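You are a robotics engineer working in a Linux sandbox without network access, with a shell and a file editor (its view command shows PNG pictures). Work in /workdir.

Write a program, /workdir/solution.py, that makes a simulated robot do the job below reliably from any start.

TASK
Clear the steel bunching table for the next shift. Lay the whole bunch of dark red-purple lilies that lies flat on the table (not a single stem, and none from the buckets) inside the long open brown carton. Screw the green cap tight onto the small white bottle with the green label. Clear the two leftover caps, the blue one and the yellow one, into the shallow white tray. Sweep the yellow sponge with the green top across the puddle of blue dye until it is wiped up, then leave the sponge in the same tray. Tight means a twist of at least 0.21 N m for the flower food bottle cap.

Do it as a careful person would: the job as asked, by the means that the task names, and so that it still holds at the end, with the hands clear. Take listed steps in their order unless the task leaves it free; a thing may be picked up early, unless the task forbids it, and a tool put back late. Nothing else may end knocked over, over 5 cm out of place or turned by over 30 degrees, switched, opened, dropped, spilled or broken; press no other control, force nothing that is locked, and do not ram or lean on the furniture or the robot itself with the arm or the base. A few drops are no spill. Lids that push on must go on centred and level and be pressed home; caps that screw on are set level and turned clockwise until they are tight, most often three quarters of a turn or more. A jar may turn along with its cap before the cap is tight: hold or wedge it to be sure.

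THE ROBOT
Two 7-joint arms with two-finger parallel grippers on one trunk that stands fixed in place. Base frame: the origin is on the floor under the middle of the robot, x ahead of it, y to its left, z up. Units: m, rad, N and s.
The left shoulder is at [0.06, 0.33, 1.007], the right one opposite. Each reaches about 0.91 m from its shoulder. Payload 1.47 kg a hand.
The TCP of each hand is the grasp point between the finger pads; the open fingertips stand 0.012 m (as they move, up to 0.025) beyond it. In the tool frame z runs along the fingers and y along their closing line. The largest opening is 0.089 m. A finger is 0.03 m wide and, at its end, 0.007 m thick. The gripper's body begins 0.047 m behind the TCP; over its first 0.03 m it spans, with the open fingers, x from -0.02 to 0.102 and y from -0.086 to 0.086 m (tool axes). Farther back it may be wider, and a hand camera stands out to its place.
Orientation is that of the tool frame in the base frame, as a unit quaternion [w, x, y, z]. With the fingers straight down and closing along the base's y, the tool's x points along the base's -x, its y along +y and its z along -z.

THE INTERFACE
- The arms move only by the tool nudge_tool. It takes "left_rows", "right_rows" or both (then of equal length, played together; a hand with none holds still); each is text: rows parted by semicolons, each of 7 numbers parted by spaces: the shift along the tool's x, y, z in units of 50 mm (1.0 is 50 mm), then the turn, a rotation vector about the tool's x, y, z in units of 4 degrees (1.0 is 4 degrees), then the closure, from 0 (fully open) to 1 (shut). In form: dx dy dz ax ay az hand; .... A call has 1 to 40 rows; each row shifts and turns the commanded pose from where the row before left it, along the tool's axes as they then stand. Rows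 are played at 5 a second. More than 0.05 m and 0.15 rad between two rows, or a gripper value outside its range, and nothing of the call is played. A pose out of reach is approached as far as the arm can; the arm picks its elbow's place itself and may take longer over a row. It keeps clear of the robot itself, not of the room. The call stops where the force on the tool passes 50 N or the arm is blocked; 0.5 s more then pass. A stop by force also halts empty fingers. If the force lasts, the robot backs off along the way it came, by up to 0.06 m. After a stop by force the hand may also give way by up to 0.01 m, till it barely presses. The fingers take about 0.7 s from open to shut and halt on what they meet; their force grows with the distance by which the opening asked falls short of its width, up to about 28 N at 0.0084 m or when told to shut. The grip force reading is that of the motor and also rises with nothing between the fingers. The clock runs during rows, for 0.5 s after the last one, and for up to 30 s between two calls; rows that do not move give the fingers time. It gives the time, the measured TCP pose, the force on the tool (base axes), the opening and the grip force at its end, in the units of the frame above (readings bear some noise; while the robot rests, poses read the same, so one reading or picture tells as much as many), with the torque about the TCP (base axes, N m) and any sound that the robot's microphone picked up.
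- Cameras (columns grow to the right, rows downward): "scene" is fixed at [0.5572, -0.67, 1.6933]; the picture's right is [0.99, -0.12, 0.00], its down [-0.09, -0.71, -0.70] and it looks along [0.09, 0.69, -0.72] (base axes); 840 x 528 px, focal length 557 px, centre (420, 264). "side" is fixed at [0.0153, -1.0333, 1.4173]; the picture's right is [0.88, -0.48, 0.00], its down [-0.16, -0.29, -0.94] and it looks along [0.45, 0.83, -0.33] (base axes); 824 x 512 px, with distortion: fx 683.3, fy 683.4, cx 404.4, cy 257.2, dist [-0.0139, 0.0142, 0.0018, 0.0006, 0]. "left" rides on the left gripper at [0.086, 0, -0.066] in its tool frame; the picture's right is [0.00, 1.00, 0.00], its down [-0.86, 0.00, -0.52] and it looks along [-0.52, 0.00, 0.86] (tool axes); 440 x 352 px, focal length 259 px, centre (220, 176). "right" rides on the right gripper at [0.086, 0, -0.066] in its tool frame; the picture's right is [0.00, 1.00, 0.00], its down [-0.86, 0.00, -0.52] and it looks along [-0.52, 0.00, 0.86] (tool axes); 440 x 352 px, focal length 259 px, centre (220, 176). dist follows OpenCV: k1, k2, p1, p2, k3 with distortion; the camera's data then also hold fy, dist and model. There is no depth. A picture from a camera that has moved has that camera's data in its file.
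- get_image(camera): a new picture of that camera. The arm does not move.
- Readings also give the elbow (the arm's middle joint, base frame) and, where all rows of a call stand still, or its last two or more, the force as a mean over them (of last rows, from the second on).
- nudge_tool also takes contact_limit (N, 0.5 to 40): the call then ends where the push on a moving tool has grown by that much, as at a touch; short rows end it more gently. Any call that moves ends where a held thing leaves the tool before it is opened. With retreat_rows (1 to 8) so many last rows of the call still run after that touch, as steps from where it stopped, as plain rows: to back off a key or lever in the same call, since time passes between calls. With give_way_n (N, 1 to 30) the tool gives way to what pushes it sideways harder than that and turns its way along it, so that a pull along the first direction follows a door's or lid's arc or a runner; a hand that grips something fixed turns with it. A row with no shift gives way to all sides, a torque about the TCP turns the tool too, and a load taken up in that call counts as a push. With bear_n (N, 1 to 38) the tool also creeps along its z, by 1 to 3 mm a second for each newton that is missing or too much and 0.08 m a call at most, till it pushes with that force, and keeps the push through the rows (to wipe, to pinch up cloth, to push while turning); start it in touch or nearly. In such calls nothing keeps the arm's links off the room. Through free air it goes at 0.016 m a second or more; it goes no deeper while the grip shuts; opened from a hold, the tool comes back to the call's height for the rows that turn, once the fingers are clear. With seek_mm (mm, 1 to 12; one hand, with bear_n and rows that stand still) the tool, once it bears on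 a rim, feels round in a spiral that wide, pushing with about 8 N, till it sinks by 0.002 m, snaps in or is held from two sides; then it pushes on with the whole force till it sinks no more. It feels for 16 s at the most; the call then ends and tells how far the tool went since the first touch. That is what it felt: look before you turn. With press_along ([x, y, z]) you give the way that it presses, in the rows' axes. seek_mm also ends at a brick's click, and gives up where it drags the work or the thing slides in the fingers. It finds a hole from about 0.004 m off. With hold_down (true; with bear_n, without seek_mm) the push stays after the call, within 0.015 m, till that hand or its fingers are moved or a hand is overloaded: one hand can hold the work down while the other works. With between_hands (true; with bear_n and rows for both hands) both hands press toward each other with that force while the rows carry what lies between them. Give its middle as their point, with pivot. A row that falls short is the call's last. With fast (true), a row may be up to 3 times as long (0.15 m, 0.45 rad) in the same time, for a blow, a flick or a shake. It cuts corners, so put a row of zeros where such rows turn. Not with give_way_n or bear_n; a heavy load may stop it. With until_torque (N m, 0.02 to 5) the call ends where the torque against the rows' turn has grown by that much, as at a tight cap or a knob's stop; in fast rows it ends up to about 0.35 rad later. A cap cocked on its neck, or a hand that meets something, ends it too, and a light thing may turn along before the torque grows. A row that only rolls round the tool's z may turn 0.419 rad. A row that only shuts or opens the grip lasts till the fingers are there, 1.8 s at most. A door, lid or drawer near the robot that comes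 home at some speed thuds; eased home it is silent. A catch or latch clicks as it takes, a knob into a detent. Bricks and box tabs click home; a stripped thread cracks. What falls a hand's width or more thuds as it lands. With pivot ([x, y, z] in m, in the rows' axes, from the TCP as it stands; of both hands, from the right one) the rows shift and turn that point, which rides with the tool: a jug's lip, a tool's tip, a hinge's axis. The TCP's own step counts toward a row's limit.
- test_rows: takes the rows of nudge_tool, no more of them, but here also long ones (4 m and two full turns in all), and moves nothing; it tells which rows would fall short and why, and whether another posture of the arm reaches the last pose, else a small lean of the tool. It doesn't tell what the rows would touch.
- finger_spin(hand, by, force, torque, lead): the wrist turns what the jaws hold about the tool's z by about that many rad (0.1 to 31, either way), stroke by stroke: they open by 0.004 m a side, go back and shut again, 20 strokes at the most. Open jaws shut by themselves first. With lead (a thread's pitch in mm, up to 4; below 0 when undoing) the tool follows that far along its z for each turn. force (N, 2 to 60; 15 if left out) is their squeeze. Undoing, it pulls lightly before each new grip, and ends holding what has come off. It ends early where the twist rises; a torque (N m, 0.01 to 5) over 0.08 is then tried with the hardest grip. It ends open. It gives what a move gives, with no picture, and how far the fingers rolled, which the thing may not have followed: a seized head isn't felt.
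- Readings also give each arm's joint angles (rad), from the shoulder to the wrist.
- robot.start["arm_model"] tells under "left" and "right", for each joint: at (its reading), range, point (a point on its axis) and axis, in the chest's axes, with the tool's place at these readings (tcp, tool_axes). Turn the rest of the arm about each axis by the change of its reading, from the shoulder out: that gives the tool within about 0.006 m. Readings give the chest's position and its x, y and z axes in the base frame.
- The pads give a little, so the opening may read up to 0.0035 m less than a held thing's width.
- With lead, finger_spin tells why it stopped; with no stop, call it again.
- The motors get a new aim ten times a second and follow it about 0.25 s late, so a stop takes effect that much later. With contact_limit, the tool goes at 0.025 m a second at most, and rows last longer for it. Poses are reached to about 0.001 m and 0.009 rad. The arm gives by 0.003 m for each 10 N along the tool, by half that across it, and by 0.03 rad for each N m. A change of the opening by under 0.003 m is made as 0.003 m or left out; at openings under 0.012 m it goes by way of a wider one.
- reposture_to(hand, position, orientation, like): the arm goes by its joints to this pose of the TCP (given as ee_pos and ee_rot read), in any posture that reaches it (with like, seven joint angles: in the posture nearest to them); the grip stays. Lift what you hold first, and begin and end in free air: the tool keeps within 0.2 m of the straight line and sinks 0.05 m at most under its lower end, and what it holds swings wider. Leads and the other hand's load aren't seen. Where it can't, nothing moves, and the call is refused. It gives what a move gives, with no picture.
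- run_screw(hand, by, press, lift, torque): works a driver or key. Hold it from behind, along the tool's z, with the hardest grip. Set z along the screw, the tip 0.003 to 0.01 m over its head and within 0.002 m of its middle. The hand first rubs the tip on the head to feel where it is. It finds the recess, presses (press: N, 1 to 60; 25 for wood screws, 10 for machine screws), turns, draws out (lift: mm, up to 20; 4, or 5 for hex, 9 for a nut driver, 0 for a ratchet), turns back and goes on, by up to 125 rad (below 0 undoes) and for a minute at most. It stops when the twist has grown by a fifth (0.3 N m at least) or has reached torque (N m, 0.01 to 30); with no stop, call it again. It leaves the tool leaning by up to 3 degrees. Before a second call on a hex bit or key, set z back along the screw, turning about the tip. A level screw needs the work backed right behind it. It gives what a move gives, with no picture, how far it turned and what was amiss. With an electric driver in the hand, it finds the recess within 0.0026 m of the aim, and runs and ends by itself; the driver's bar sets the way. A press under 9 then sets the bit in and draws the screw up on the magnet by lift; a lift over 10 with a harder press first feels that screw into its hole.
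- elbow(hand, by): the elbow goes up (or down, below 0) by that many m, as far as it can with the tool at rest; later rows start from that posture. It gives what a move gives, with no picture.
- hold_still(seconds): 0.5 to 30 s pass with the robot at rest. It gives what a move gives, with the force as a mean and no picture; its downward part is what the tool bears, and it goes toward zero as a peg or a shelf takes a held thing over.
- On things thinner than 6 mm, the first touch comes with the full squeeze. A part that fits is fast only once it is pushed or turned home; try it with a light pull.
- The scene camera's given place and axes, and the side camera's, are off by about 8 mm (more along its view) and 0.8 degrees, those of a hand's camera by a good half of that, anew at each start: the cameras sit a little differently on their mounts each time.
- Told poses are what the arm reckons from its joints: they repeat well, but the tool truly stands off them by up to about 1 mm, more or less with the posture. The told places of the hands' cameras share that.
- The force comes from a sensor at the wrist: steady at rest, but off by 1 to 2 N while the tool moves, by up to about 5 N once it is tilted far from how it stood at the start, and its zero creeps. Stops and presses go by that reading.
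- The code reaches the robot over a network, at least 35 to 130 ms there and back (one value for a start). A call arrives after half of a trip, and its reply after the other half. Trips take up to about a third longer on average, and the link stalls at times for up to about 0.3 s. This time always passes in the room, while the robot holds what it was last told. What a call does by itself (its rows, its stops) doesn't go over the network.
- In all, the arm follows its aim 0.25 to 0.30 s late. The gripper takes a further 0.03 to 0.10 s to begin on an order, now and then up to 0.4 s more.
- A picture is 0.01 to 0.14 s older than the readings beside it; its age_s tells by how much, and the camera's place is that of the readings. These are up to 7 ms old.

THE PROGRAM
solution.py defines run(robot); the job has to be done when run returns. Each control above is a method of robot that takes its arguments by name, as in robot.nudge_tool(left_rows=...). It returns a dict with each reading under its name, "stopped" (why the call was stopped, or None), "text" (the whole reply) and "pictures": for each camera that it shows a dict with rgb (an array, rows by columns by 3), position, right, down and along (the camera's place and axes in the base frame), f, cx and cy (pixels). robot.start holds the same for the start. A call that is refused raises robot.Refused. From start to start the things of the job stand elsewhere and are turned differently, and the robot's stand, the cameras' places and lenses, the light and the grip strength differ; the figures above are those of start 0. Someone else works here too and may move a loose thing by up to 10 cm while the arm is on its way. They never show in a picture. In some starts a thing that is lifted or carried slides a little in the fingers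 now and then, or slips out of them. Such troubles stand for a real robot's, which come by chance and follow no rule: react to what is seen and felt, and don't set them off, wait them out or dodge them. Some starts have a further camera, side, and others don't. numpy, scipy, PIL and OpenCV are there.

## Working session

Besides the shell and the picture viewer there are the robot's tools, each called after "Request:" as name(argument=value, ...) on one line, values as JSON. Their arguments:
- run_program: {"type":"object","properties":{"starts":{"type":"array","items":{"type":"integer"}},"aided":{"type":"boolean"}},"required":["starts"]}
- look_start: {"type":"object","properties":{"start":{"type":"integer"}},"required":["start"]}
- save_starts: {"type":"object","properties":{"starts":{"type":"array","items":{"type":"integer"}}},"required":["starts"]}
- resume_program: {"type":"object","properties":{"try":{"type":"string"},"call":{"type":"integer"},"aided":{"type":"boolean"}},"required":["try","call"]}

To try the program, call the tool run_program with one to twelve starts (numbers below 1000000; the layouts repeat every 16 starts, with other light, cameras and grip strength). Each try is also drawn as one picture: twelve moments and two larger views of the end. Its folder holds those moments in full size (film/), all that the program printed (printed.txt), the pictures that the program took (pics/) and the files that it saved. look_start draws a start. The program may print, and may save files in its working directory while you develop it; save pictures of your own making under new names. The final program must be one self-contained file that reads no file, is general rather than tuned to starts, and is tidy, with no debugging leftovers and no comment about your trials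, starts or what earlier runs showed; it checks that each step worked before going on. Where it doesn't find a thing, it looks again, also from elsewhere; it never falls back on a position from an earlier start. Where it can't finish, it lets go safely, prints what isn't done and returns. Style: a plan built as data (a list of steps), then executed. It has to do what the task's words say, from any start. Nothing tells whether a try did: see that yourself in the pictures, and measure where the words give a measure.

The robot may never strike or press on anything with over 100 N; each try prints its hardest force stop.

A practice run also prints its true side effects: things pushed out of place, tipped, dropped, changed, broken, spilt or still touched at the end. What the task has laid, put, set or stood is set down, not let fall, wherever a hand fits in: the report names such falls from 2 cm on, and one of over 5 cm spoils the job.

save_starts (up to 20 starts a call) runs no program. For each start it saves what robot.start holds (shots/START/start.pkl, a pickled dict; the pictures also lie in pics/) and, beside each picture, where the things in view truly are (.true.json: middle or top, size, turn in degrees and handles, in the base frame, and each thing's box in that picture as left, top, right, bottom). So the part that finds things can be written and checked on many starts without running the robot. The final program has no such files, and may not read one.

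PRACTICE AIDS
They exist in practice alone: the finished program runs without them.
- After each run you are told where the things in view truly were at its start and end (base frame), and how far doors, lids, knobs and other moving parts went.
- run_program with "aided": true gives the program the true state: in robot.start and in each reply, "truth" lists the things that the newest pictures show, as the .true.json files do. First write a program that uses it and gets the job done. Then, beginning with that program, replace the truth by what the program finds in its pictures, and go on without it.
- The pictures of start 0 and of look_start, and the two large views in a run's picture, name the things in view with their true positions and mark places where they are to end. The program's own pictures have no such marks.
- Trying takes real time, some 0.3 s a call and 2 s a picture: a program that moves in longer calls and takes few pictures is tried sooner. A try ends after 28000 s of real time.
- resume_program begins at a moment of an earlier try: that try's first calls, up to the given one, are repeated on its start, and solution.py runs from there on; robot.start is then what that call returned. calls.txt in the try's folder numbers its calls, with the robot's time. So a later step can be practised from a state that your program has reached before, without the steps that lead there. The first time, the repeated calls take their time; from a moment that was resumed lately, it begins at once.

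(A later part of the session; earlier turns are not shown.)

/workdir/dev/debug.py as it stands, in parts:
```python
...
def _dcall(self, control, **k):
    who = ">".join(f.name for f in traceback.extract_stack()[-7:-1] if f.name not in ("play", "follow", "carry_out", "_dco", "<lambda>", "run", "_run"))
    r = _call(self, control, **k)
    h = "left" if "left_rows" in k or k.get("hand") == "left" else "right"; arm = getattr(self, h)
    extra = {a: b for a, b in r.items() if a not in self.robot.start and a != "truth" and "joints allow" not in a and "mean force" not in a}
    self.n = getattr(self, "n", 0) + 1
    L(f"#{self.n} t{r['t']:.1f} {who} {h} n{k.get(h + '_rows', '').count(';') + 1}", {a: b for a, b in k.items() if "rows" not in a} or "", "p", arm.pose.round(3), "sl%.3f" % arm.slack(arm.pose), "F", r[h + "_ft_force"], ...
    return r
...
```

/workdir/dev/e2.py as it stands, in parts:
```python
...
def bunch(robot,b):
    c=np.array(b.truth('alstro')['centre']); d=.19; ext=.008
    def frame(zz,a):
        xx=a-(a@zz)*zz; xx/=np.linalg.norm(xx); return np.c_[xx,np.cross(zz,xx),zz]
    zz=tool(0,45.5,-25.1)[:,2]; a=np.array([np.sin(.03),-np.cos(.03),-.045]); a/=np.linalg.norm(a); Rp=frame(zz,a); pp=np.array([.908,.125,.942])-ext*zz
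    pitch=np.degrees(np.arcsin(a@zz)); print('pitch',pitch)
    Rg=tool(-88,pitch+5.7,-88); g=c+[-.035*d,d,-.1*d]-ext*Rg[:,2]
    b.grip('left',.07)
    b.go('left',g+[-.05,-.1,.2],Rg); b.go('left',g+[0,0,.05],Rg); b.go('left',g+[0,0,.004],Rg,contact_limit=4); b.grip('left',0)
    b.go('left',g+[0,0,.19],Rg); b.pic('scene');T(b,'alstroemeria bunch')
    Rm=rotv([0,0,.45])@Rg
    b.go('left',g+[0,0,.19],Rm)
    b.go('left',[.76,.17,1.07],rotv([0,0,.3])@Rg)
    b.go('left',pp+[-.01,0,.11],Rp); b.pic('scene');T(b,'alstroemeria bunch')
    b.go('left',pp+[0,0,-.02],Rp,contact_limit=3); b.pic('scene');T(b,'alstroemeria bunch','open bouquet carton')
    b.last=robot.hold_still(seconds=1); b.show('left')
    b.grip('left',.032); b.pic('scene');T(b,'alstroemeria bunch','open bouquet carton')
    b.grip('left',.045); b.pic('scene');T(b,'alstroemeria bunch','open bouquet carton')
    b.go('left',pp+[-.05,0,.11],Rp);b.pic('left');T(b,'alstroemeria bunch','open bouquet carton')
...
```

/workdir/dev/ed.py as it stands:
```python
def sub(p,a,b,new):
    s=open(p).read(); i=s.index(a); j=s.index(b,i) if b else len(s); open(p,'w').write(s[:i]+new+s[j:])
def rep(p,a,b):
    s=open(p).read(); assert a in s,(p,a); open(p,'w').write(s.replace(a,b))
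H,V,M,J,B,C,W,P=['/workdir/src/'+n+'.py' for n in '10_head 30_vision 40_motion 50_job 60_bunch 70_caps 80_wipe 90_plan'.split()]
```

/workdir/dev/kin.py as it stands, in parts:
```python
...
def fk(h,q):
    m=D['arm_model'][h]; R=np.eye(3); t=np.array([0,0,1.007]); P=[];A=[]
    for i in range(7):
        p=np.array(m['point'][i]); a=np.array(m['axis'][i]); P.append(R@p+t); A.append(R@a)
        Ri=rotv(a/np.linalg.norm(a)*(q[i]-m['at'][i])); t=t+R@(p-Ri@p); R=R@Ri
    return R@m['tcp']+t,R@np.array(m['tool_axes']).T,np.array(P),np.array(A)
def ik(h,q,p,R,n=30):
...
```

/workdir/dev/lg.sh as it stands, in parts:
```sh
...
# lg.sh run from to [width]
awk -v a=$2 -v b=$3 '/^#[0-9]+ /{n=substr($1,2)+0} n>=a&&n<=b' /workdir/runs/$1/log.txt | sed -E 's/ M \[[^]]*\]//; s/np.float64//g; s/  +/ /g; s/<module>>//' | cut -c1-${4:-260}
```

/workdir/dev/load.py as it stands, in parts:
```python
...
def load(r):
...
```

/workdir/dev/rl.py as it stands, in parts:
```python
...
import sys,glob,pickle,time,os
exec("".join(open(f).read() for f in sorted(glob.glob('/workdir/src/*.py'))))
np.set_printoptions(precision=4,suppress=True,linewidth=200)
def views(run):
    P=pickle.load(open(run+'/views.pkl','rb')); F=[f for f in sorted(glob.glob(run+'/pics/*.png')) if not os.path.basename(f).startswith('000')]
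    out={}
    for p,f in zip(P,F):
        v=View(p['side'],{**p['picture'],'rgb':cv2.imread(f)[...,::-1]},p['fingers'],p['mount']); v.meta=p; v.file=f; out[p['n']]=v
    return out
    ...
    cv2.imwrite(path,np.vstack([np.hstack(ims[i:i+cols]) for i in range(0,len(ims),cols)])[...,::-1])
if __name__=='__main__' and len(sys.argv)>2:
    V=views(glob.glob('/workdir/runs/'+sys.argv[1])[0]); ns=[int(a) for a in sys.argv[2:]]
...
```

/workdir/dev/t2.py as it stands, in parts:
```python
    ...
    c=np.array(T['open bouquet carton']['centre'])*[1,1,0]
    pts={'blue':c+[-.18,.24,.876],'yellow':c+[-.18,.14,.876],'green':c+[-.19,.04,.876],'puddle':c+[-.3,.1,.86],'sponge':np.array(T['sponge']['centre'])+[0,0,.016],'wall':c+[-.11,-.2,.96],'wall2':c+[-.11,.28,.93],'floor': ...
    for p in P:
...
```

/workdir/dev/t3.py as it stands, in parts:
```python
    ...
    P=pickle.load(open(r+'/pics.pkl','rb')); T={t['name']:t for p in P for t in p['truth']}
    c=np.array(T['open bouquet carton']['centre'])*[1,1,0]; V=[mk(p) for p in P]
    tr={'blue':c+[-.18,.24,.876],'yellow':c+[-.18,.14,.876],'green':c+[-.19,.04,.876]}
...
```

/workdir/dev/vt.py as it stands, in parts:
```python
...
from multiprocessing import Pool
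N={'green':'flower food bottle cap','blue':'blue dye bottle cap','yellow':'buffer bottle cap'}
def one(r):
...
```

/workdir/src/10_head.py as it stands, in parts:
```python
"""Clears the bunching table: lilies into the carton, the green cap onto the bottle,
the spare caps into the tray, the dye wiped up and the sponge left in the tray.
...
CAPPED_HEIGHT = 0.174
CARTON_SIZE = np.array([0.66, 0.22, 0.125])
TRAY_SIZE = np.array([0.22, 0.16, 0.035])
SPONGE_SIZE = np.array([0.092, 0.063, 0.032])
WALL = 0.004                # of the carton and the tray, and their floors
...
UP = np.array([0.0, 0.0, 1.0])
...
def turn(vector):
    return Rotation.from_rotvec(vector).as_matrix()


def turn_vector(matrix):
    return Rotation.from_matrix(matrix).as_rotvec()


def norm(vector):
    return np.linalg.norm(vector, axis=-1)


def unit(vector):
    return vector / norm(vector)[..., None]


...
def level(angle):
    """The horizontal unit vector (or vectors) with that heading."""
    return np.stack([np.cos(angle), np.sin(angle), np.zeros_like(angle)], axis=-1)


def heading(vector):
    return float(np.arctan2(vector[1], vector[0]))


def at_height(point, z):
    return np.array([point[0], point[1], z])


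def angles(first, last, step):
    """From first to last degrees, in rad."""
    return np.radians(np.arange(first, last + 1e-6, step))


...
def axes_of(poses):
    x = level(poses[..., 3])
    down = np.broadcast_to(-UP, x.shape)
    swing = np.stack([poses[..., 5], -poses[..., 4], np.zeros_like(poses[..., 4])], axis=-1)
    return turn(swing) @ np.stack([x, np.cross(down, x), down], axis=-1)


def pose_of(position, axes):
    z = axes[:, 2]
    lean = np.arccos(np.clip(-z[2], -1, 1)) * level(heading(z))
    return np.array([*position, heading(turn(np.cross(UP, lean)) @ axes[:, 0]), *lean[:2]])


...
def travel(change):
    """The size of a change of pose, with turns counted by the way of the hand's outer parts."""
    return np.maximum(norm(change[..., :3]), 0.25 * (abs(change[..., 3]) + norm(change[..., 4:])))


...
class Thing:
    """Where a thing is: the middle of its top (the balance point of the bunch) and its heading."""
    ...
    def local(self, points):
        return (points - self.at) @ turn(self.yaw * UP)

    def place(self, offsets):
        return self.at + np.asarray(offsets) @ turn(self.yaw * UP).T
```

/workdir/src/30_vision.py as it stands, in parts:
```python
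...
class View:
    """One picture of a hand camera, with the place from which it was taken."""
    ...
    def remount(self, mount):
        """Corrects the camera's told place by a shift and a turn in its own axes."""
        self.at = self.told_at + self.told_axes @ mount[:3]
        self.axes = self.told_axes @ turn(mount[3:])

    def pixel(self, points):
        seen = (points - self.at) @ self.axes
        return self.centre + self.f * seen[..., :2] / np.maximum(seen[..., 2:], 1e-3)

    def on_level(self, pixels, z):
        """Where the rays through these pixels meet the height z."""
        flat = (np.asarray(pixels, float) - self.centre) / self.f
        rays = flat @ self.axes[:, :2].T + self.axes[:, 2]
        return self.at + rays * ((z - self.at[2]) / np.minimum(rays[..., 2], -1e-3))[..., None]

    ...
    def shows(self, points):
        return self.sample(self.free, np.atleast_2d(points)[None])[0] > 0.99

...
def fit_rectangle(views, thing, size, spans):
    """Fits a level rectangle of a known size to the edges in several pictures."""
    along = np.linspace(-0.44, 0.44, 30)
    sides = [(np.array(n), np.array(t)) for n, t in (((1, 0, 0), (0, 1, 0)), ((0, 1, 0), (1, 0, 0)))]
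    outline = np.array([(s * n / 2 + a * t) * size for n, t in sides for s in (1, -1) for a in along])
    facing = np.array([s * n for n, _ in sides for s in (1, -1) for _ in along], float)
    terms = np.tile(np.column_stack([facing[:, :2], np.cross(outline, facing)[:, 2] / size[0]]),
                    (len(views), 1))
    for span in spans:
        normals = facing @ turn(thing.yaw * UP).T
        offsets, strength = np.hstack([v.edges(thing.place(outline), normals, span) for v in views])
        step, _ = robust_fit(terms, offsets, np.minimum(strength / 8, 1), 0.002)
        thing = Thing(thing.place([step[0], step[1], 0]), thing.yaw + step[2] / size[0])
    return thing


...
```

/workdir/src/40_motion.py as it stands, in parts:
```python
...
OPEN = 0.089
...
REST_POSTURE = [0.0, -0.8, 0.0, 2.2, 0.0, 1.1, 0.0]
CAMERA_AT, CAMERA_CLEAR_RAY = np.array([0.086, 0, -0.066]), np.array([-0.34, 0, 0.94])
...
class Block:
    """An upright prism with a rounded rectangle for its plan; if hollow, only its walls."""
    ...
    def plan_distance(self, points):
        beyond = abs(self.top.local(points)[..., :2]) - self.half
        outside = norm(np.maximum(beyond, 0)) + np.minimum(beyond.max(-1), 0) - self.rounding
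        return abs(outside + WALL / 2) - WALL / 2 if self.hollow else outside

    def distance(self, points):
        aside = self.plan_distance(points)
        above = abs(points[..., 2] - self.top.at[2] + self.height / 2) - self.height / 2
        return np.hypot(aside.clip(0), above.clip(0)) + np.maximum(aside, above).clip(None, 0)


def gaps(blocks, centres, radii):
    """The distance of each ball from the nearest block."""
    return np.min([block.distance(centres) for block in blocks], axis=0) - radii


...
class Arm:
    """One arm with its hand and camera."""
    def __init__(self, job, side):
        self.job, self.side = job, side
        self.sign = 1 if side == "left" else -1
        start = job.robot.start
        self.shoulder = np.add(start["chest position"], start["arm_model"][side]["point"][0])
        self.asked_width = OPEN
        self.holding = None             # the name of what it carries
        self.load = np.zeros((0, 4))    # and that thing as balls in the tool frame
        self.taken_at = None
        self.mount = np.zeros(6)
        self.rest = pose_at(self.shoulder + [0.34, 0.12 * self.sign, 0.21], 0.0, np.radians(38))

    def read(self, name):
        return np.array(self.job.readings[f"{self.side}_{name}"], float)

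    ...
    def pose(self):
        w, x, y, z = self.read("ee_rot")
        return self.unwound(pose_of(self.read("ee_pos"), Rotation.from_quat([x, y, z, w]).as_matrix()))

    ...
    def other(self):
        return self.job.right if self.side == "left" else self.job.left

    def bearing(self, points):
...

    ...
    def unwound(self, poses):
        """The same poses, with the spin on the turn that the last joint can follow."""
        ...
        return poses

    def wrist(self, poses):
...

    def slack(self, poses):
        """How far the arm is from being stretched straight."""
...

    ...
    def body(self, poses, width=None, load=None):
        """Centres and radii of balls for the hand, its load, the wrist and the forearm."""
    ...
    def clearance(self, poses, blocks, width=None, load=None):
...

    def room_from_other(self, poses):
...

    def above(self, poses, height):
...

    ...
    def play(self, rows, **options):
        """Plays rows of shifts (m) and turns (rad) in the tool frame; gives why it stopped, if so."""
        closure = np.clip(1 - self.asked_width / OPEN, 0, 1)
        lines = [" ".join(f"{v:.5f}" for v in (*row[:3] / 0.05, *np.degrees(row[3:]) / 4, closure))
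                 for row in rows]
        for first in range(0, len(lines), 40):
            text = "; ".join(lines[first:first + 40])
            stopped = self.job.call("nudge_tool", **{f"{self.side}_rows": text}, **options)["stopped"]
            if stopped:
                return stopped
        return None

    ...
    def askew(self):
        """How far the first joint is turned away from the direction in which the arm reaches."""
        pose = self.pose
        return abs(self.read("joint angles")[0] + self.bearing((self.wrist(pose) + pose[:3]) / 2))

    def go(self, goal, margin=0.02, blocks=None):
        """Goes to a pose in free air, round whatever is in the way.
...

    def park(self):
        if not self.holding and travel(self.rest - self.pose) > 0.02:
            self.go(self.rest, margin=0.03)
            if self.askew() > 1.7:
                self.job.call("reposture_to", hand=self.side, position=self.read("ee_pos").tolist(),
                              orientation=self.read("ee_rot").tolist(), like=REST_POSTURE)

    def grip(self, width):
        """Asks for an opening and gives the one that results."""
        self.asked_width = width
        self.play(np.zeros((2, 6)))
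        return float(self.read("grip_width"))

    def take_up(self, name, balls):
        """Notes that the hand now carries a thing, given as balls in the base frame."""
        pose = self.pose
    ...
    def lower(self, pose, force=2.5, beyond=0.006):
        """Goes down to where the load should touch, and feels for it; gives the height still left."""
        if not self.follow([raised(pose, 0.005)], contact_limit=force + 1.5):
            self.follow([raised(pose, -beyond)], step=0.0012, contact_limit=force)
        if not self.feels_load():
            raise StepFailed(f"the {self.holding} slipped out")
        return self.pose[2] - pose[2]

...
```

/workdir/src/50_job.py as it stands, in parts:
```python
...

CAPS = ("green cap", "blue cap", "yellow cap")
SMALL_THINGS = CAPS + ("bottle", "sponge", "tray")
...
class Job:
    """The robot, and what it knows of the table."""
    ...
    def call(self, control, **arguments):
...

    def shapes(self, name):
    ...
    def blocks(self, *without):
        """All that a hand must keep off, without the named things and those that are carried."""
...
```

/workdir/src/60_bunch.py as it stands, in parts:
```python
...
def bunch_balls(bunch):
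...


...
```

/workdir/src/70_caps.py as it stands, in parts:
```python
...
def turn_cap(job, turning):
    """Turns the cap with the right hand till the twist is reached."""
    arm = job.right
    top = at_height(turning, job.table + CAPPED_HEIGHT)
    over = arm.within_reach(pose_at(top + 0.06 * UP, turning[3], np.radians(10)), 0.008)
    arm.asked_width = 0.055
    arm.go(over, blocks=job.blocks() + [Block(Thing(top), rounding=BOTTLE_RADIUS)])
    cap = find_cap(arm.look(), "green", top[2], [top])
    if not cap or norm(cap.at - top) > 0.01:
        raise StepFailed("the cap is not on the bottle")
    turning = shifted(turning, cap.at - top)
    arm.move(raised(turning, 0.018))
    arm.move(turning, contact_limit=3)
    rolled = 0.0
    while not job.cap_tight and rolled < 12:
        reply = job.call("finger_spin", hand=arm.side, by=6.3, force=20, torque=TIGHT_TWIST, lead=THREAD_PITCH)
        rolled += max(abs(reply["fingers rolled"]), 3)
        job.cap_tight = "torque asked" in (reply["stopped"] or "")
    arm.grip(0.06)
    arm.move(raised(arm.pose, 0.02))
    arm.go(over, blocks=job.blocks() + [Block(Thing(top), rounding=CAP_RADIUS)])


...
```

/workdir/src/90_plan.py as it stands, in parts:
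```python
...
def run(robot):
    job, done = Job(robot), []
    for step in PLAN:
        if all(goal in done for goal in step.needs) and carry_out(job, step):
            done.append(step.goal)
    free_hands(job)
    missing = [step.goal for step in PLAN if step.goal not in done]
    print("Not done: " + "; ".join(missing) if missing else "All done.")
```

```bash
cd /workdir && cat > dev/mock.py <<'EOF'
"""Kinematic mock: python3 dev/mock.py [-v] [-m SEED(move things at random first)] starts..."""
import sys,glob,pickle,json,time,traceback,copy,os
os.environ.setdefault('OMP_NUM_THREADS','1'); os.environ.setdefault('OPENBLAS_NUM_THREADS','1')
exec("".join(open(f).read() for f in sorted(glob.glob('/workdir/src/*.py'))))
cv2.setNumThreads(1)
np.set_printoptions(precision=3,suppress=True,linewidth=200)
NAMES={'alstroemeria bunch':'bunch','open bouquet carton':'carton','flower food bottle':'bottle','flower food bottle cap':'green cap','blue dye bottle cap':'blue cap','buffer bottle cap':'yellow cap','ornament tray':'tray','sponge':'sponge'}
HEIGHT={'carton':.125,'bottle':.168,'green cap':.016,'blue cap':.016,'yellow cap':.016,'tray':.035,'sponge':.032}
WIDTH={'bunch':.027,'bottle':.065,'green cap':.0374,'blue cap':.0374,'yellow cap':.0374,'sponge':.047}
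class Refused(Exception): pass
class Mock:
    Refused=Refused
    def __init__(s,start,verbose=False):
        s.start=pickle.load(open(f'/workdir/shots/{start}/start.pkl','rb')); s.v=verbose; s.n=0; s.t=0; s.notes=[]; s.pics=0
        s.T={}
        for f in glob.glob(f'/workdir/shots/{start}/pics/*.true.json'):
            for t in [v for v in json.load(open(f)).values() if isinstance(v,list)][0]:
                if t['name'] in NAMES and 'centre' in t:
                    n=NAMES[t['name']]; s.T[n]=Thing(at_height(t['centre'],.86+HEIGHT.get(n,.038)),np.radians(t.get('yaw',0)))
        c=s.T['carton']; c.yaw=np.pi/2
        s.T.setdefault('green cap',Thing(at_height(c.at+[-.19,.04,0],.876)))
        s.T['bunch'].at=s.T['bunch'].place([-.028,0,0])
        s.dye=at_height(c.at+[-.30,.09,0],.86)+np.array([(x,y,0) for x in np.arange(-.035,.036,.005) for y in np.arange(-.06,.061,.005) if (x/.035)**2+(y/.06)**2<1])
        s.q={h:np.array(s.start[h+'_joint angles']) for h in('left','right')}; s.w={h:OPEN for h in s.q}; s.held={h:None for h in s.q}
        s.cmd={h:s.fk(h,s.q[h])[:2] for h in s.q}; s.tight=False; s.hook=None
    def note(s,t):
        who=">".join(f.name for f in traceback.extract_stack()[-9:-2] if f.name not in('play','follow','call','nudge_tool','carry_out','<lambda>','run','<module>','trial'))
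        s.notes.append(f'#{s.n} {who}: {t}')
    def fk(s,h,q):
        m=s.start['arm_model'][h]; R=np.eye(3); t=np.array(s.start['chest position']); P=[];A=[]
        Rs=turn(np.array(m['axis'])*(q-m['at'])[:,None])
        for i in range(7):
            p=np.array(m['point'][i]); P.append(R@p+t); A.append(R@m['axis'][i]); t=t+R@(p-Rs[i]@p); R=R@Rs[i]
        U,_,Vt=np.linalg.svd(R@np.array(m['tool_axes']).T)
        return R@m['tcp']+t,U@Vt,np.array(P),np.array(A)
    def ik(s,h,q,p,R,n=25):
        rg=np.array(s.start['arm_model'][h]['range'])+[.05,-.05]
        for i in range(n):
            t,Rt,P,A=s.fk(h,q); e=np.r_[p-t,0.3*turn_vector(R@Rt.T)]
            if norm(e)<2e-4: break
            J=np.r_[np.cross(A,t-P).T,0.3*A.T]; dq=J.T@np.linalg.solve(J@J.T+1e-4*np.eye(6),e)
            q=np.clip(q+dq*min(1,.3/abs(dq).max()),rg[:,0],rg[:,1])
        return q,norm(e)
    def reply(s,stopped=None,**k):
        r={'stopped':stopped,'t':s.t,'text':'',**k}
        for h in s.q:
            p,R,P,_=s.fk(h,s.q[h]); x,y,z,w=Rotation.from_matrix(R).as_quat()
            F=np.zeros(3); M=np.zeros(3)
            if s.held[h] and s.held[h][0]=='bunch' and s.T['bunch'].at[2]>.905: F[2]=-2.9; M=np.cross(s.T['bunch'].at-p,F)
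            r.update({h+'_ee_pos':p,h+'_ee_rot':[w,x,y,z],h+'_grip_width':s.w[h],h+'_joint angles':s.q[h],h+'_ft_force':F,h+'_moment':M,h+'_elbow':P[3]})
        return r
    def true_blocks(s,*without):
        j=copy.copy(s.job); j.things=s.T; j.bottle_capped=False
        return {n:Job.shapes(j,n) for n in s.T if n not in without}
    def floor(s,n):
        at=s.T[n].at
        if n=='green cap' and norm((at-s.T['bottle'].at)[:2])<.005: return .86+CAPPED_HEIGHT+.001
        ins=lambda k,size: np.all(abs(s.T[k].local(at))[:2]<size[:2]/2)
        return .86+HEIGHT.get(n,.038)+WALL*(ins('tray',TRAY_SIZE) or ins('carton',CARTON_SIZE))
    def nudge_tool(s,left_rows=None,right_rows=None,**o):
        h='left' if left_rows else 'right'; s.n+=1; stopped=None; s.t+=.6
        if s.hook: s.hook(s)
        rows=np.array([[float(v) for v in r.split()] for r in (left_rows or right_rows).split(';')])
        if len(rows)>40 or (norm(rows[:,:3])>1.0001).any() or (norm(rows[:,3:6])*np.radians(4)>.15).any(): s.note('REFUSED'); raise Refused('rows')
        p,R=s.fk(h,s.q[h])[:2]; arm=getattr(s.job,h); worst=(0.001,None); jump=0
        for r in rows:
            s.t+=.2; p0,R0=p,R; p=p+R@r[:3]*.05; R=R@turn(np.radians(4)*r[3:6]); q0=s.q[h]
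            s.q[h],e=s.ik(h,s.q[h],(p+p0)/2,R0@turn(np.radians(2)*r[3:6]),3); s.q[h],e=s.ik(h,s.q[h],p,R); jump=max(jump,abs(s.q[h]-q0).max())
            ask=OPEN*(1-r[6]); H=s.held[h]
            if H and ask>WIDTH[H[0]]:
                n=H[0]; d=s.T[n].at[2]-s.floor(n); s.T[n].at[2]-=d; s.held[h]=H=None
                if d>.015: s.note(f'DROP {n} {d:.3f}')
            if not H:
                s.w[h]=ask
                for n in WIDTH:
                    l=s.T[n].local(p); near={'bunch':abs(l[0])<.12 and np.hypot(l[1],l[2])<.025,'bottle':norm(l[:2])<.015 and l[2]<-.04,'sponge':norm(l)<.04}.get(n,norm(l)<.025)
                    if near and ask<WIDTH[n]: s.held[h]=H=(n,(s.T[n].at-p)@R,level(s.T[n].yaw)@R); s.w[h]=WIDTH[n]; break
            if H:
                n=H[0]; s.T[n]=Thing(p+R@H[1],heading(R@H[2]))
                if 'contact_limit' in o and p[2]<p0[2] and s.T[n].at[2]<s.floor(n)-.0005: stopped='touch'
                if n=='sponge' and 'bear_n' in o: s.dye=s.dye[~np.all(abs(s.T[n].local(s.dye))[:,:2]<SPONGE_SIZE[:2]/2,1)]
            if o.get('contact_limit')==8:
                c=s.T['carton']; b=s.true_blocks()['carton']; pen=-arm.clearance(pose_of(p,R),b,s.w[h])[0]
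                s.push=getattr(s,'push',0)+norm(p-p0)
                if s.push>.012: d=unit(p-p0)*min(s.push-.012,norm(p-p0)); c.at=c.at+.66*d*(1,1,0); c.yaw-=d[0]*1.55
            else:
                s.push=0; body=arm.body(pose_of(p,R),s.w[h])
                for n,b in s.true_blocks(*[x[0] for x in s.held.values() if x]).items():
                    g=gaps(b,*body).min()
                    if g<worst[0] and n!='bunch' and not (n=='green cap' and s.T[n].at[2]>1) and not(n=='bottle' and H and 'contact_limit' in o): worst=(g,n)
            if e>.004: s.note(f'SHORT {h} {e:.3f} q {s.q[h].round(1)}'); break
            if stopped: break
        if worst[1] and worst[0]<-.001: s.note(f'HIT {worst[1]} {worst[0]:.3f}')
        if jump>1.0: s.note(f'jump {jump:.1f}')
        if s.v: print(s.n,">".join(f.name for f in traceback.extract_stack()[-8:-3] if f.name not in('play','follow')),h,len(rows),pose_of(p,R),s.q[h].round(1),stopped or '')
        return s.reply(stopped)
    def elbow(s,hand,by):
        s.n+=1; s.t+=.8; s.elbows=getattr(s,'elbows',0)+1; q=s.q[hand]; p,R,P,A=s.fk(hand,q); z0=P[3,2]
        for i in range(80):
            t,_,P,A=s.fk(hand,q); N=np.linalg.svd(np.r_[np.cross(A,t-P).T,.3*A.T])[2][-1]
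            c=[s.ik(hand,q+d*N,p,R,5) for d in(.05,-.05)]; c=[(s.fk(hand,x)[2][3,2],x) for x,e in c if e<1e-3]
            if not c or max(a for a,_ in c)<P[3,2]+2e-4: break
            q=max(c,key=lambda a:a[0])[1]
        if P[3,2]>z0+.008: s.q[hand]=q
        return s.reply()
    def reposture_to(s,hand,position,orientation,like):
        s.n+=1; s.t+=5; w,x,y,z=orientation; s.q[hand],e=s.ik(hand,np.array(like,float),np.array(position),Rotation.from_quat([x,y,z,w]).as_matrix(),80); s.reps=getattr(s,'reps',0)+1; return s.reply()
    def hold_still(s,seconds): s.n+=1; s.t+=seconds; return s.reply()
    def finger_spin(s,hand,**k):
        s.n+=1; s.t+=20; r=0.1 if s.tight else 4.4; s.tight=True; return s.reply('the twist at the wrist rose to the torque asked for',**{'fingers rolled':r})
    def get_image(s,camera):
        s.n+=1; s.pics+=1; p,R=s.fk(camera,s.q[camera])[:2]
        return {'pictures':{camera:dict(rgb=None,f=259,cx=220,cy=176,position=p+R@CAMERA_AT,right=R@[0,1,0],down=R@[-.856,0,-.517],along=R@[-.517,0,.856])}}
def _vinit(self,side,picture,fingers,mount):
    self.side=side; self.f,self.centre=259,np.array([219.5,175.5]); self.told_at=picture['position']; self.told_axes=np.column_stack([picture[k] for k in("right","down","along")]); self.remount(mount)
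    self.free=np.ones((352,440),np.uint8); self.T=copy.deepcopy(R_.T); self.dye=R_.dye
    for ball in fingers: cv2.circle(self.free,[int(v) for v in self.pixel(ball[:3])],int(self.f*(ball[3]+.007)/((ball[:3]-self.at)@self.axes[:,2])),0,-1)
    o=getattr(R_.job,side).other; self.other=o.body(o.pose); self.tb=R_.true_blocks()
View.__init__=_vinit
def vis(view,name,pts):
    pts=np.atleast_2d(pts); ray=pts[:,None]+(view.at-pts)[:,None]*np.linspace(.04,.9,40)[:,None]
    ok=view.shows(pts)&((pts-view.at)@view.axes[:,2]>.03)
    ok&=gaps([b for n in('bottle','carton','sponge') if n!=name and not(n=='bottle' and pts[0,2]>1.02) for b in view.tb[n]],ray,0).min(1)>0.002
    return ok&((norm(ray[:,:,None]-view.other[0][0])-view.other[1]).min((1,2))>0)
def seen(view,name,offs,z=None,share=.99):
    t=view.T[name]
    if vis(view,name,t.place(offs)).mean()<share or (z is not None and abs(z-t.at[2])>.02): return None
    return Thing(t.at.copy() if z is None else view.on_level(view.pixel(t.at),z),t.yaw if name not in CAPS else 0.)
RING=level(angles(0,315,45)); RECT=np.array([(x,y,0) for x in(-.5,0,.5) for y in(-.5,0,.5)])
def find_cap(view,colour,z,expected=()): return seen(view,colour+' cap',RING*.019,z,.7)
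def find_bottle(view,table): return None if abs(view.T['green cap'].at[2]-1.035)<.003 else seen(view,'bottle',RING*.015)
def find_tray(views,table): return seen(views[-1],'tray',RECT*TRAY_SIZE,None,.6)
def find_carton(views,table): return next((c for v in views if (c:=seen(v,'carton',RECT*CARTON_SIZE,None,.4))),None)
def find_sponge(view,z): return seen(view,'sponge',RECT*SPONGE_SIZE,z)
def find_bunch(view,z): return seen(view,'bunch',[(x,0,0) for x in(-.24,0,.3)])
def stems_offset(view,bunch,a,b):
    o=bunch.local(view.T['bunch'].place([(a+b)/2,0,0]))[1]; return o if abs(o)<.04 else None
def find_held_cap(view,expected): return view.T['green cap'].at.copy()
def calibrate(s,table): return {'left':np.zeros(6),'right':np.zeros(6)},.86,0.1
def coloured_points(view,colour,z):
    if colour=='dye': return view.dye[vis(view,'',view.dye)] if len(view.dye) else view.dye
    if colour=='brown': return view.T['carton'].at[None]
    return view.T['bunch'].place(np.linspace([.15,0,0] if colour=='bloom' else [-.24,0,0],[.29,0,0],1000))
if os.path.exists('/workdir/dev/mock_extra.py'): exec(open('/workdir/dev/mock_extra.py').read())
_J=Job.__init__
def _ji(self,robot): _J(self,robot); robot.job=self
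Job.__init__=_ji
def shove(R,name,rng):
    t=R.T[name]; R.job=getattr(R,'job',None) or Job(R)
    for _ in range(100):
        new=Thing(t.at+rng.uniform(.04,.1)*level(rng.uniform(0,7)),t.yaw+rng.uniform(-.3,.3)*(name!='carton'))
        if name=='bunch': pts=bunch_balls(new); r=pts[:,3]; pts=pts[:,:3]
        elif name in CAPS+('bottle',): pts=new.at[None]; r=.034 if name=='bottle' else .019
        else: pts=new.place(np.array([(x,y,0) for x in np.linspace(-.5,.5,31) for y in np.linspace(-.5,.5,11)])*{'tray':TRAY_SIZE,'sponge':SPONGE_SIZE,'carton':CARTON_SIZE}[name]); r=0
        c=R.T['carton'].at; bl=[Block(b.top,b.half,b.rounding) for bs in R.true_blocks(name).values() for b in bs]+[Block(Thing(c+[0,.6*e,0]),(.165,.195)) for e in(1,-1)]
        if min((b.plan_distance(pts)-r).min() for b in bl)>.02 and (pts[:,0]-r).min()>c[0]-.39 and (norm((pts[:,None]-R.dye)[...,:2]).min(1)-r).min()>.0: R.T[name]=new; return (new.at-t.at)[:2]
def trial(start,seed=None,verbose=False):
    global R_,print
    R_=R=Mock(start,verbose); t=time.time(); moved=''
    if seed is not None:
        rng=np.random.default_rng(seed*100+start)
        for n in rng.choice(['bunch','bottle','sponge','tray',*CAPS],3,replace=False): moved+=f' {n}{shove(R,str(n),rng)}'
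    import builtins; print=lambda *a:(R.notes.append(f'#{R.n} PRINT '+' '.join(map(str,a))) if isinstance(a[0],str) else builtins.print(*a))
    try: run(R)
    except Exception: R.notes.append(traceback.format_exc())
    print=builtins.print
    print(f'== {start}/{seed}{moved} calls {R.n} pics {R.pics} elb {getattr(R,"elbows",0)} rep {getattr(R,"reps",0)} t {R.t:.0f} cpu {time.time()-t:.0f} dye {len(R.dye)}',*['\n    '+n for n in R.notes if 'All done' not in n][:14],flush=True); return R
if __name__=='__main__':
    a=sys.argv[1:]; v='-v' in a; a=[x for x in a if x!='-v']; seed=None
    if a[0]=='-m': seed=int(a[1]); a=a[2:]
    for s in a: trial(int(s),seed,v)
EOF
(timeout 550 python3 dev/mock.py 4 0 > out/m1.txt 2>&1 &) ; timeout 550 python3 dev/mock.py 11 12 > out/m2.txt 2>&1; sleep 20; cat out/m1.txt out/m2.txt | cut -c1-250
```

```text
== 4/None calls 382 pics 50 elb 78 rep 0 t 537 cpu 11 dye 0 
    #115 seat_cap>let_go>grip: HIT bottle -0.010 
    #138 PRINT To screw the green cap tight: the cap is not on the bottle 
    #147 free_hands>free_hand>release_bottle>let_go>grip: HIT bottle -0.062 
    #170 PRINT To screw the green cap tight: the cap is not on the bottle 
    #178 free_hands>free_hand>release_bottle>let_go>grip: HIT bottle -0.062 
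    #201 PRINT To screw the green cap tight: the cap is not on the bottle 
    #209 free_hands>free_hand>release_bottle>let_go>grip: HIT bottle -0.062 
    #238 clear_cap>put_in_tray>set_down>let_go>grip: HIT blue cap -0.016 
    #251 take_cap>take>go>move: SHORT right 0.004 q [-0.1 -0.1  0.1  1.6 -3.  -1.   3. ] 
    #251 PRINT To put the yellow cap in the tray: the right hand did not get there: it fell short 
    #264 take_cap>take>go>move: SHORT right 0.008 q [-0.2 -0.1  0.3  1.6 -3.  -1.   3. ] 
    #264 PRINT To put the yellow cap in the tray: the right hand did not get there: it fell short 
    #277 take_cap>take>go>move: SHORT right 0.004 q [-0.2 -0.1  0.3  1.6 -3.  -1.   3. ] 
    #277 PRINT To put the yellow cap in the tray: the right hand did not get there: it fell short
== 0/None calls 245 pics 39 elb 49 rep 1 t 375 cpu 7 dye 0 
    #97 seat_cap>let_go>grip: HIT bottle -0.010 
    #128 tighten_cap>release_bottle>let_go>grip: HIT bottle -0.063 
    #163 clear_cap>put_in_tray>set_down>let_go>grip: HIT blue cap -0.016 
    #193 clear_cap>put_in_tray>set_down>let_go>grip: HIT yellow cap -0.016 
    #228 stow_sponge>put_in_tray>set_down>let_go>grip: HIT sponge -0.034
== 11/None calls 419 pics 65 elb 83 rep 0 t 626 cpu 9 dye 0 
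    #90 lay_bunch>move: HIT carton -0.002 
    #123 seat_cap>let_go>grip: HIT bottle -0.010 
    #145 PRINT To screw the green cap tight: the cap is not on the bottle 
    #153 free_hands>free_hand>release_bottle>let_go>grip: HIT bottle -0.063 
    #175 PRINT To screw the green cap tight: the cap is not on the bottle 
    #183 free_hands>free_hand>release_bottle>let_go>grip: HIT bottle -0.063 
    #205 PRINT To screw the green cap tight: the cap is not on the bottle 
    #213 free_hands>free_hand>release_bottle>let_go>grip: HIT bottle -0.063 
    #239 clear_cap>put_in_tray>set_down>let_go>grip: HIT blue cap -0.016 
    #264 clear_cap>put_in_tray>set_down>let_go>grip: HIT yellow cap -0.016 
    #340 stow_sponge>put_in_tray>set_down>let_go>grip: HIT sponge -0.034 
    #419 PRINT Not done: screw the green cap tight
== 12/None calls 258 pics 39 elb 46 rep 1 t 393 cpu 8 dye 0 
    #95 seat_cap>let_go>grip: HIT bottle -0.010 
    #124 tighten_cap>release_bottle>let_go>grip: HIT bottle -0.063 
    #156 clear_cap>put_in_tray>set_down>let_go>grip: HIT blue cap -0.016 
    #182 clear_cap>put_in_tray>set_down>let_go>grip: HIT yellow cap -0.016 
    #185 look_from>park>go>move: SHORT right 0.008 q [ 0.8  0.  -0.6  2.  -3.  -0.4  3. ] 
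    #185 PRINT To put the yellow cap in the tray: the right hand did not get there: it fell short 
    #188 free_hand>park>go>move: SHORT right 0.016 q [ 0.5 -0.  -0.3  2.  -3.  -0.4  3. ] 
    #188 PRINT Freeing the right hand: the right hand did not get there: it fell short 
    #192 free_hand>park>go>move: SHORT right 0.005 q [ 0.4 -0.1 -0.2  2.  -3.  -0.5  3. ] 
    #192 PRINT Freeing the right hand: the right hand did not get there: it fell short 
    #197 PRINT To put the yellow cap in the tray: there is no room to take the yellow cap 
    #204 locate>look_from>go>move: SHORT right 0.005 q [-0.5 -0.2  0.4  1.5 -3.  -1.1  3. ] 
    #204 PRINT To put the yellow cap in the tray: the right hand did not get there: it fell short 
    #216 locate>look_from>go>move: SHORT right 0.007 q [-1.9 -0.9  1.1  1.  -2.  -1.6  3. ]
```

```bash
cd /workdir && cat > /tmp/e.py <<'EOF'
exec(open('dev/ed.py').read())
K='dev/mock.py'
rep(K,"""                n=H[0]; s.T[n]=Thing(p+R@H[1],heading(R@H[2]))
""","""                n=H[0]; s.T[n]=Thing(p+R@H[1],heading(R@H[2]))
                if n=='bottle' and s.T['green cap'].at[2]>1: s.T['green cap'].at=s.T[n].at+.007*UP
""")
rep(K,"""            else:
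                s.push=0; body""","""            elif r[:6].any():
                s.push=0; body""")
rep(M,"""return abs(self.read("joint angles")[0] + self.bearing((self.wrist(pose) + pose[:3]) / 2))""","""return abs(self.read("joint angles")[0] + self.sign * self.bearing((self.wrist(pose) + pose[:3]) / 2))""")
sub(M,"    def park(self):","    def grip(",'''    def park(self):
        """Takes an empty hand to its resting place, and unwinds the arm there if it has got twisted."""
        if self.holding or travel(self.rest - self.pose) < 0.02:
            return
        try:
            self.go(self.rest, margin=0.03)
        except StepFailed:
            if self.clearance(self.pose, self.job.blocks())[0] < 0.09:
                raise
        if travel(self.rest - self.pose) > 0.02 or max(abs(self.read("joint angles") - REST_POSTURE)) > 1.3:
            x, y, z, w = Rotation.from_matrix(axes_of(self.rest)).as_quat().tolist()
            self.job.call("reposture_to", hand=self.side, position=self.rest[:3].tolist(),
                          orientation=[w, x, y, z], like=REST_POSTURE)

''')
EOF
python3 /tmp/e.py; cat > dev/mk.sh <<'EOF'
#!/bin/bash
# mk.sh [-m seed] : mock on all 16 layouts
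cd /workdir
timeout 560 python3 dev/mock.py $@ 0 1 2 3 4 5 6 7 > out/m1.txt 2>&1 &
timeout 560 python3 dev/mock.py $@ 8 9 10 11 12 13 14 15 > out/m2.txt 2>&1; wait; cat out/m1.txt out/m2.txt | cut -c1-220
EOF
chmod +x dev/mk.sh; dev/mk.sh
```

```text
== 0/None calls 230 pics 39 elb 34 rep 1 t 363 cpu 7 dye 0
== 1/None calls 220 pics 38 elb 33 rep 0 t 346 cpu 6 dye 0
== 2/None calls 262 pics 42 elb 31 rep 1 t 410 cpu 10 dye 0 
    #167 look_from>park>go>move: SHORT right 0.004 q [ 0.8  0.1 -1.   1.7 -3.  -0.7  3. ] 
    #167 PRINT To put the blue cap in the tray: the right hand did not get there: it fell short 
    #170 free_hand>park>go>move: SHORT right 0.035 q [ 0.8 -0.  -0.9  1.7 -3.  -0.7  3. ]
== 3/None calls 219 pics 38 elb 33 rep 0 t 345 cpu 6 dye 0
== 4/None calls 296 pics 43 elb 37 rep 2 t 464 cpu 32 dye 0 
    #187 PRINT To put the yellow cap in the tray: there is no clear way for the right hand 
    #214 PRINT To put the yellow cap in the tray: there is no clear way for the right hand 
    #240 PRINT To put the yellow cap in the tray: there is no clear way for the right hand 
    #296 PRINT Not done: put the yellow cap in the tray
== 5/None calls 261 pics 41 elb 32 rep 0 t 409 cpu 28 dye 0 
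    #169 PRINT To put the yellow cap in the tray: there is no clear way for the right hand 
    #192 PRINT To put the yellow cap in the tray: there is no clear way for the right hand 
    #216 PRINT To put the yellow cap in the tray: there is no clear way for the right hand 
    #261 PRINT Not done: put the yellow cap in the tray
== 6/None calls 260 pics 42 elb 32 rep 0 t 409 cpu 28 dye 0 
    #162 PRINT To put the yellow cap in the tray: there is no clear way for the right hand 
    #183 PRINT To put the yellow cap in the tray: there is no clear way for the right hand 
    #204 PRINT To put the yellow cap in the tray: there is no clear way for the right hand 
    #260 PRINT Not done: put the yellow cap in the tray
== 7/None calls 199 pics 38 elb 21 rep 0 t 311 cpu 7 dye 0
== 8/None calls 214 pics 38 elb 22 rep 0 t 342 cpu 6 dye 0
== 9/None calls 217 pics 38 elb 29 rep 0 t 343 cpu 7 dye 0
== 10/None calls 232 pics 39 elb 37 rep 1 t 365 cpu 7 dye 0
== 11/None calls 340 pics 56 elb 55 rep 0 t 543 cpu 9 dye 0 
    #83 lay_bunch>move: HIT carton -0.002
== 12/None calls 218 pics 38 elb 30 rep 1 t 346 cpu 7 dye 0
== 13/None calls 207 pics 38 elb 27 rep 0 t 319 cpu 7 dye 0
== 14/None calls 222 pics 39 elb 28 rep 0 t 353 cpu 9 dye 0
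== 15/None calls 237 pics 40 elb 26 rep 0 t 374 cpu 8 dye 0
```

```bash
cd /workdir && cat > /tmp/d.py <<'EOF'
__name__='x'
exec(open('/workdir/dev/mock.py').read())
_r=Arm.route
def route(self,goal,blocks,margin):
    try: return _r(self,goal,blocks,margin)
    except StepFailed:
        for e in (self.pose,self.unwound(goal)):
            print(e,self.slack(e))
            for h in (0,.02,.05,.08,.12,.16,.2):
                p=self.above(e,h); c,r=self.body(p); g=np.array([b.distance(c)[0]-r for b in blocks]); i,j=np.unravel_index(g.argmin(),g.shape)
                print(h,round(g.min(),4),blocks[i].top.at,j,len(r),self.room_from_other(p))
        sys.exit()
Arm.route=route
trial(int(sys.argv[1]))
EOF
python3 /tmp/d.py 4; python3 /tmp/d.py 5
```

```text
[0.713 0.135 0.906 0.619 0.569 0.405] 0.06251015351834965
0 0.015 [0.9  0.   0.86] 49 55 [0.364]
0.02 0.035 [0.9  0.   0.86] 49 55 [0.358]
0.05 0.0412 [0.9   0.002 0.985] 2 55 [0.351]
0.08 0.0412 [0.9   0.002 0.985] 2 55 [0.345]
0.12 0.0522 [0.9   0.002 0.985] 2 55 [0.338]
0.16 0.0745 [0.9   0.002 0.985] 46 55 [0.334]
0.2 0.1062 [0.9   0.002 0.985] 46 55 [0.331]
[ 0.688 -0.292  0.938 -0.293  0.668 -0.201] 0.2203339496466497
0 0.0254 [ 0.63  -0.26   0.895] 0 55 [0.599]
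0.02 0.0414 [ 0.63  -0.26   0.895] 0 55 [0.594]
0.05 0.048 [ 0.9  -0.6   1.42] 43 55 [0.588]
0.08 0.0385 [ 0.9  -0.6   1.42] 43 55 [0.582]
0.12 0.0384 [ 0.9  -0.6   1.42] 43 55 [0.576]
0.16 0.0384 [ 0.9  -0.6   1.42] 43 55 [0.572]
0.2 0.0336 [ 0.9  -0.6   1.42] 2 55 [0.572]
[0.667 0.086 0.906 0.865 0.283 0.332] 0.07502460456934412
0 0.015 [0.9  0.   0.86] 49 55 [0.393]
0.02 0.0342 [ 0.85  -0.05   0.985] 11 55 [0.387]
0.05 0.0344 [ 0.85  -0.05   0.985] 11 55 [0.38]
0.08 0.0393 [ 0.85  -0.05   0.985] 2 55 [0.374]
0.12 0.0475 [ 0.85  -0.05   0.985] 2 55 [0.37]
0.16 0.0747 [ 0.85  -0.05   0.985] 46 55 [0.363]
0.2 0.1063 [ 0.85  -0.05   0.985] 46 55 [0.353]
[ 0.641 -0.277  0.938  0.266  0.421  0.115] 0.2185253979822548
0 0.0256 [ 0.58  -0.31   0.895] 12 55 [0.626]
0.02 0.0415 [ 0.58  -0.31   0.895] 12 55 [0.624]
0.05 0.0682 [ 0.58  -0.31   0.895] 47 55 [0.621]
0.08 0.0727 [ 0.85  -0.05   0.985] 2 55 [0.619]
0.12 0.0765 [ 0.85 -0.65  1.42] 24 55 [0.618]
0.16 0.0692 [ 0.85 -0.65  1.42] 11 55 [0.619]
0.2 0.0688 [ 0.85 -0.65  1.42] 11 55 [0.621]
```

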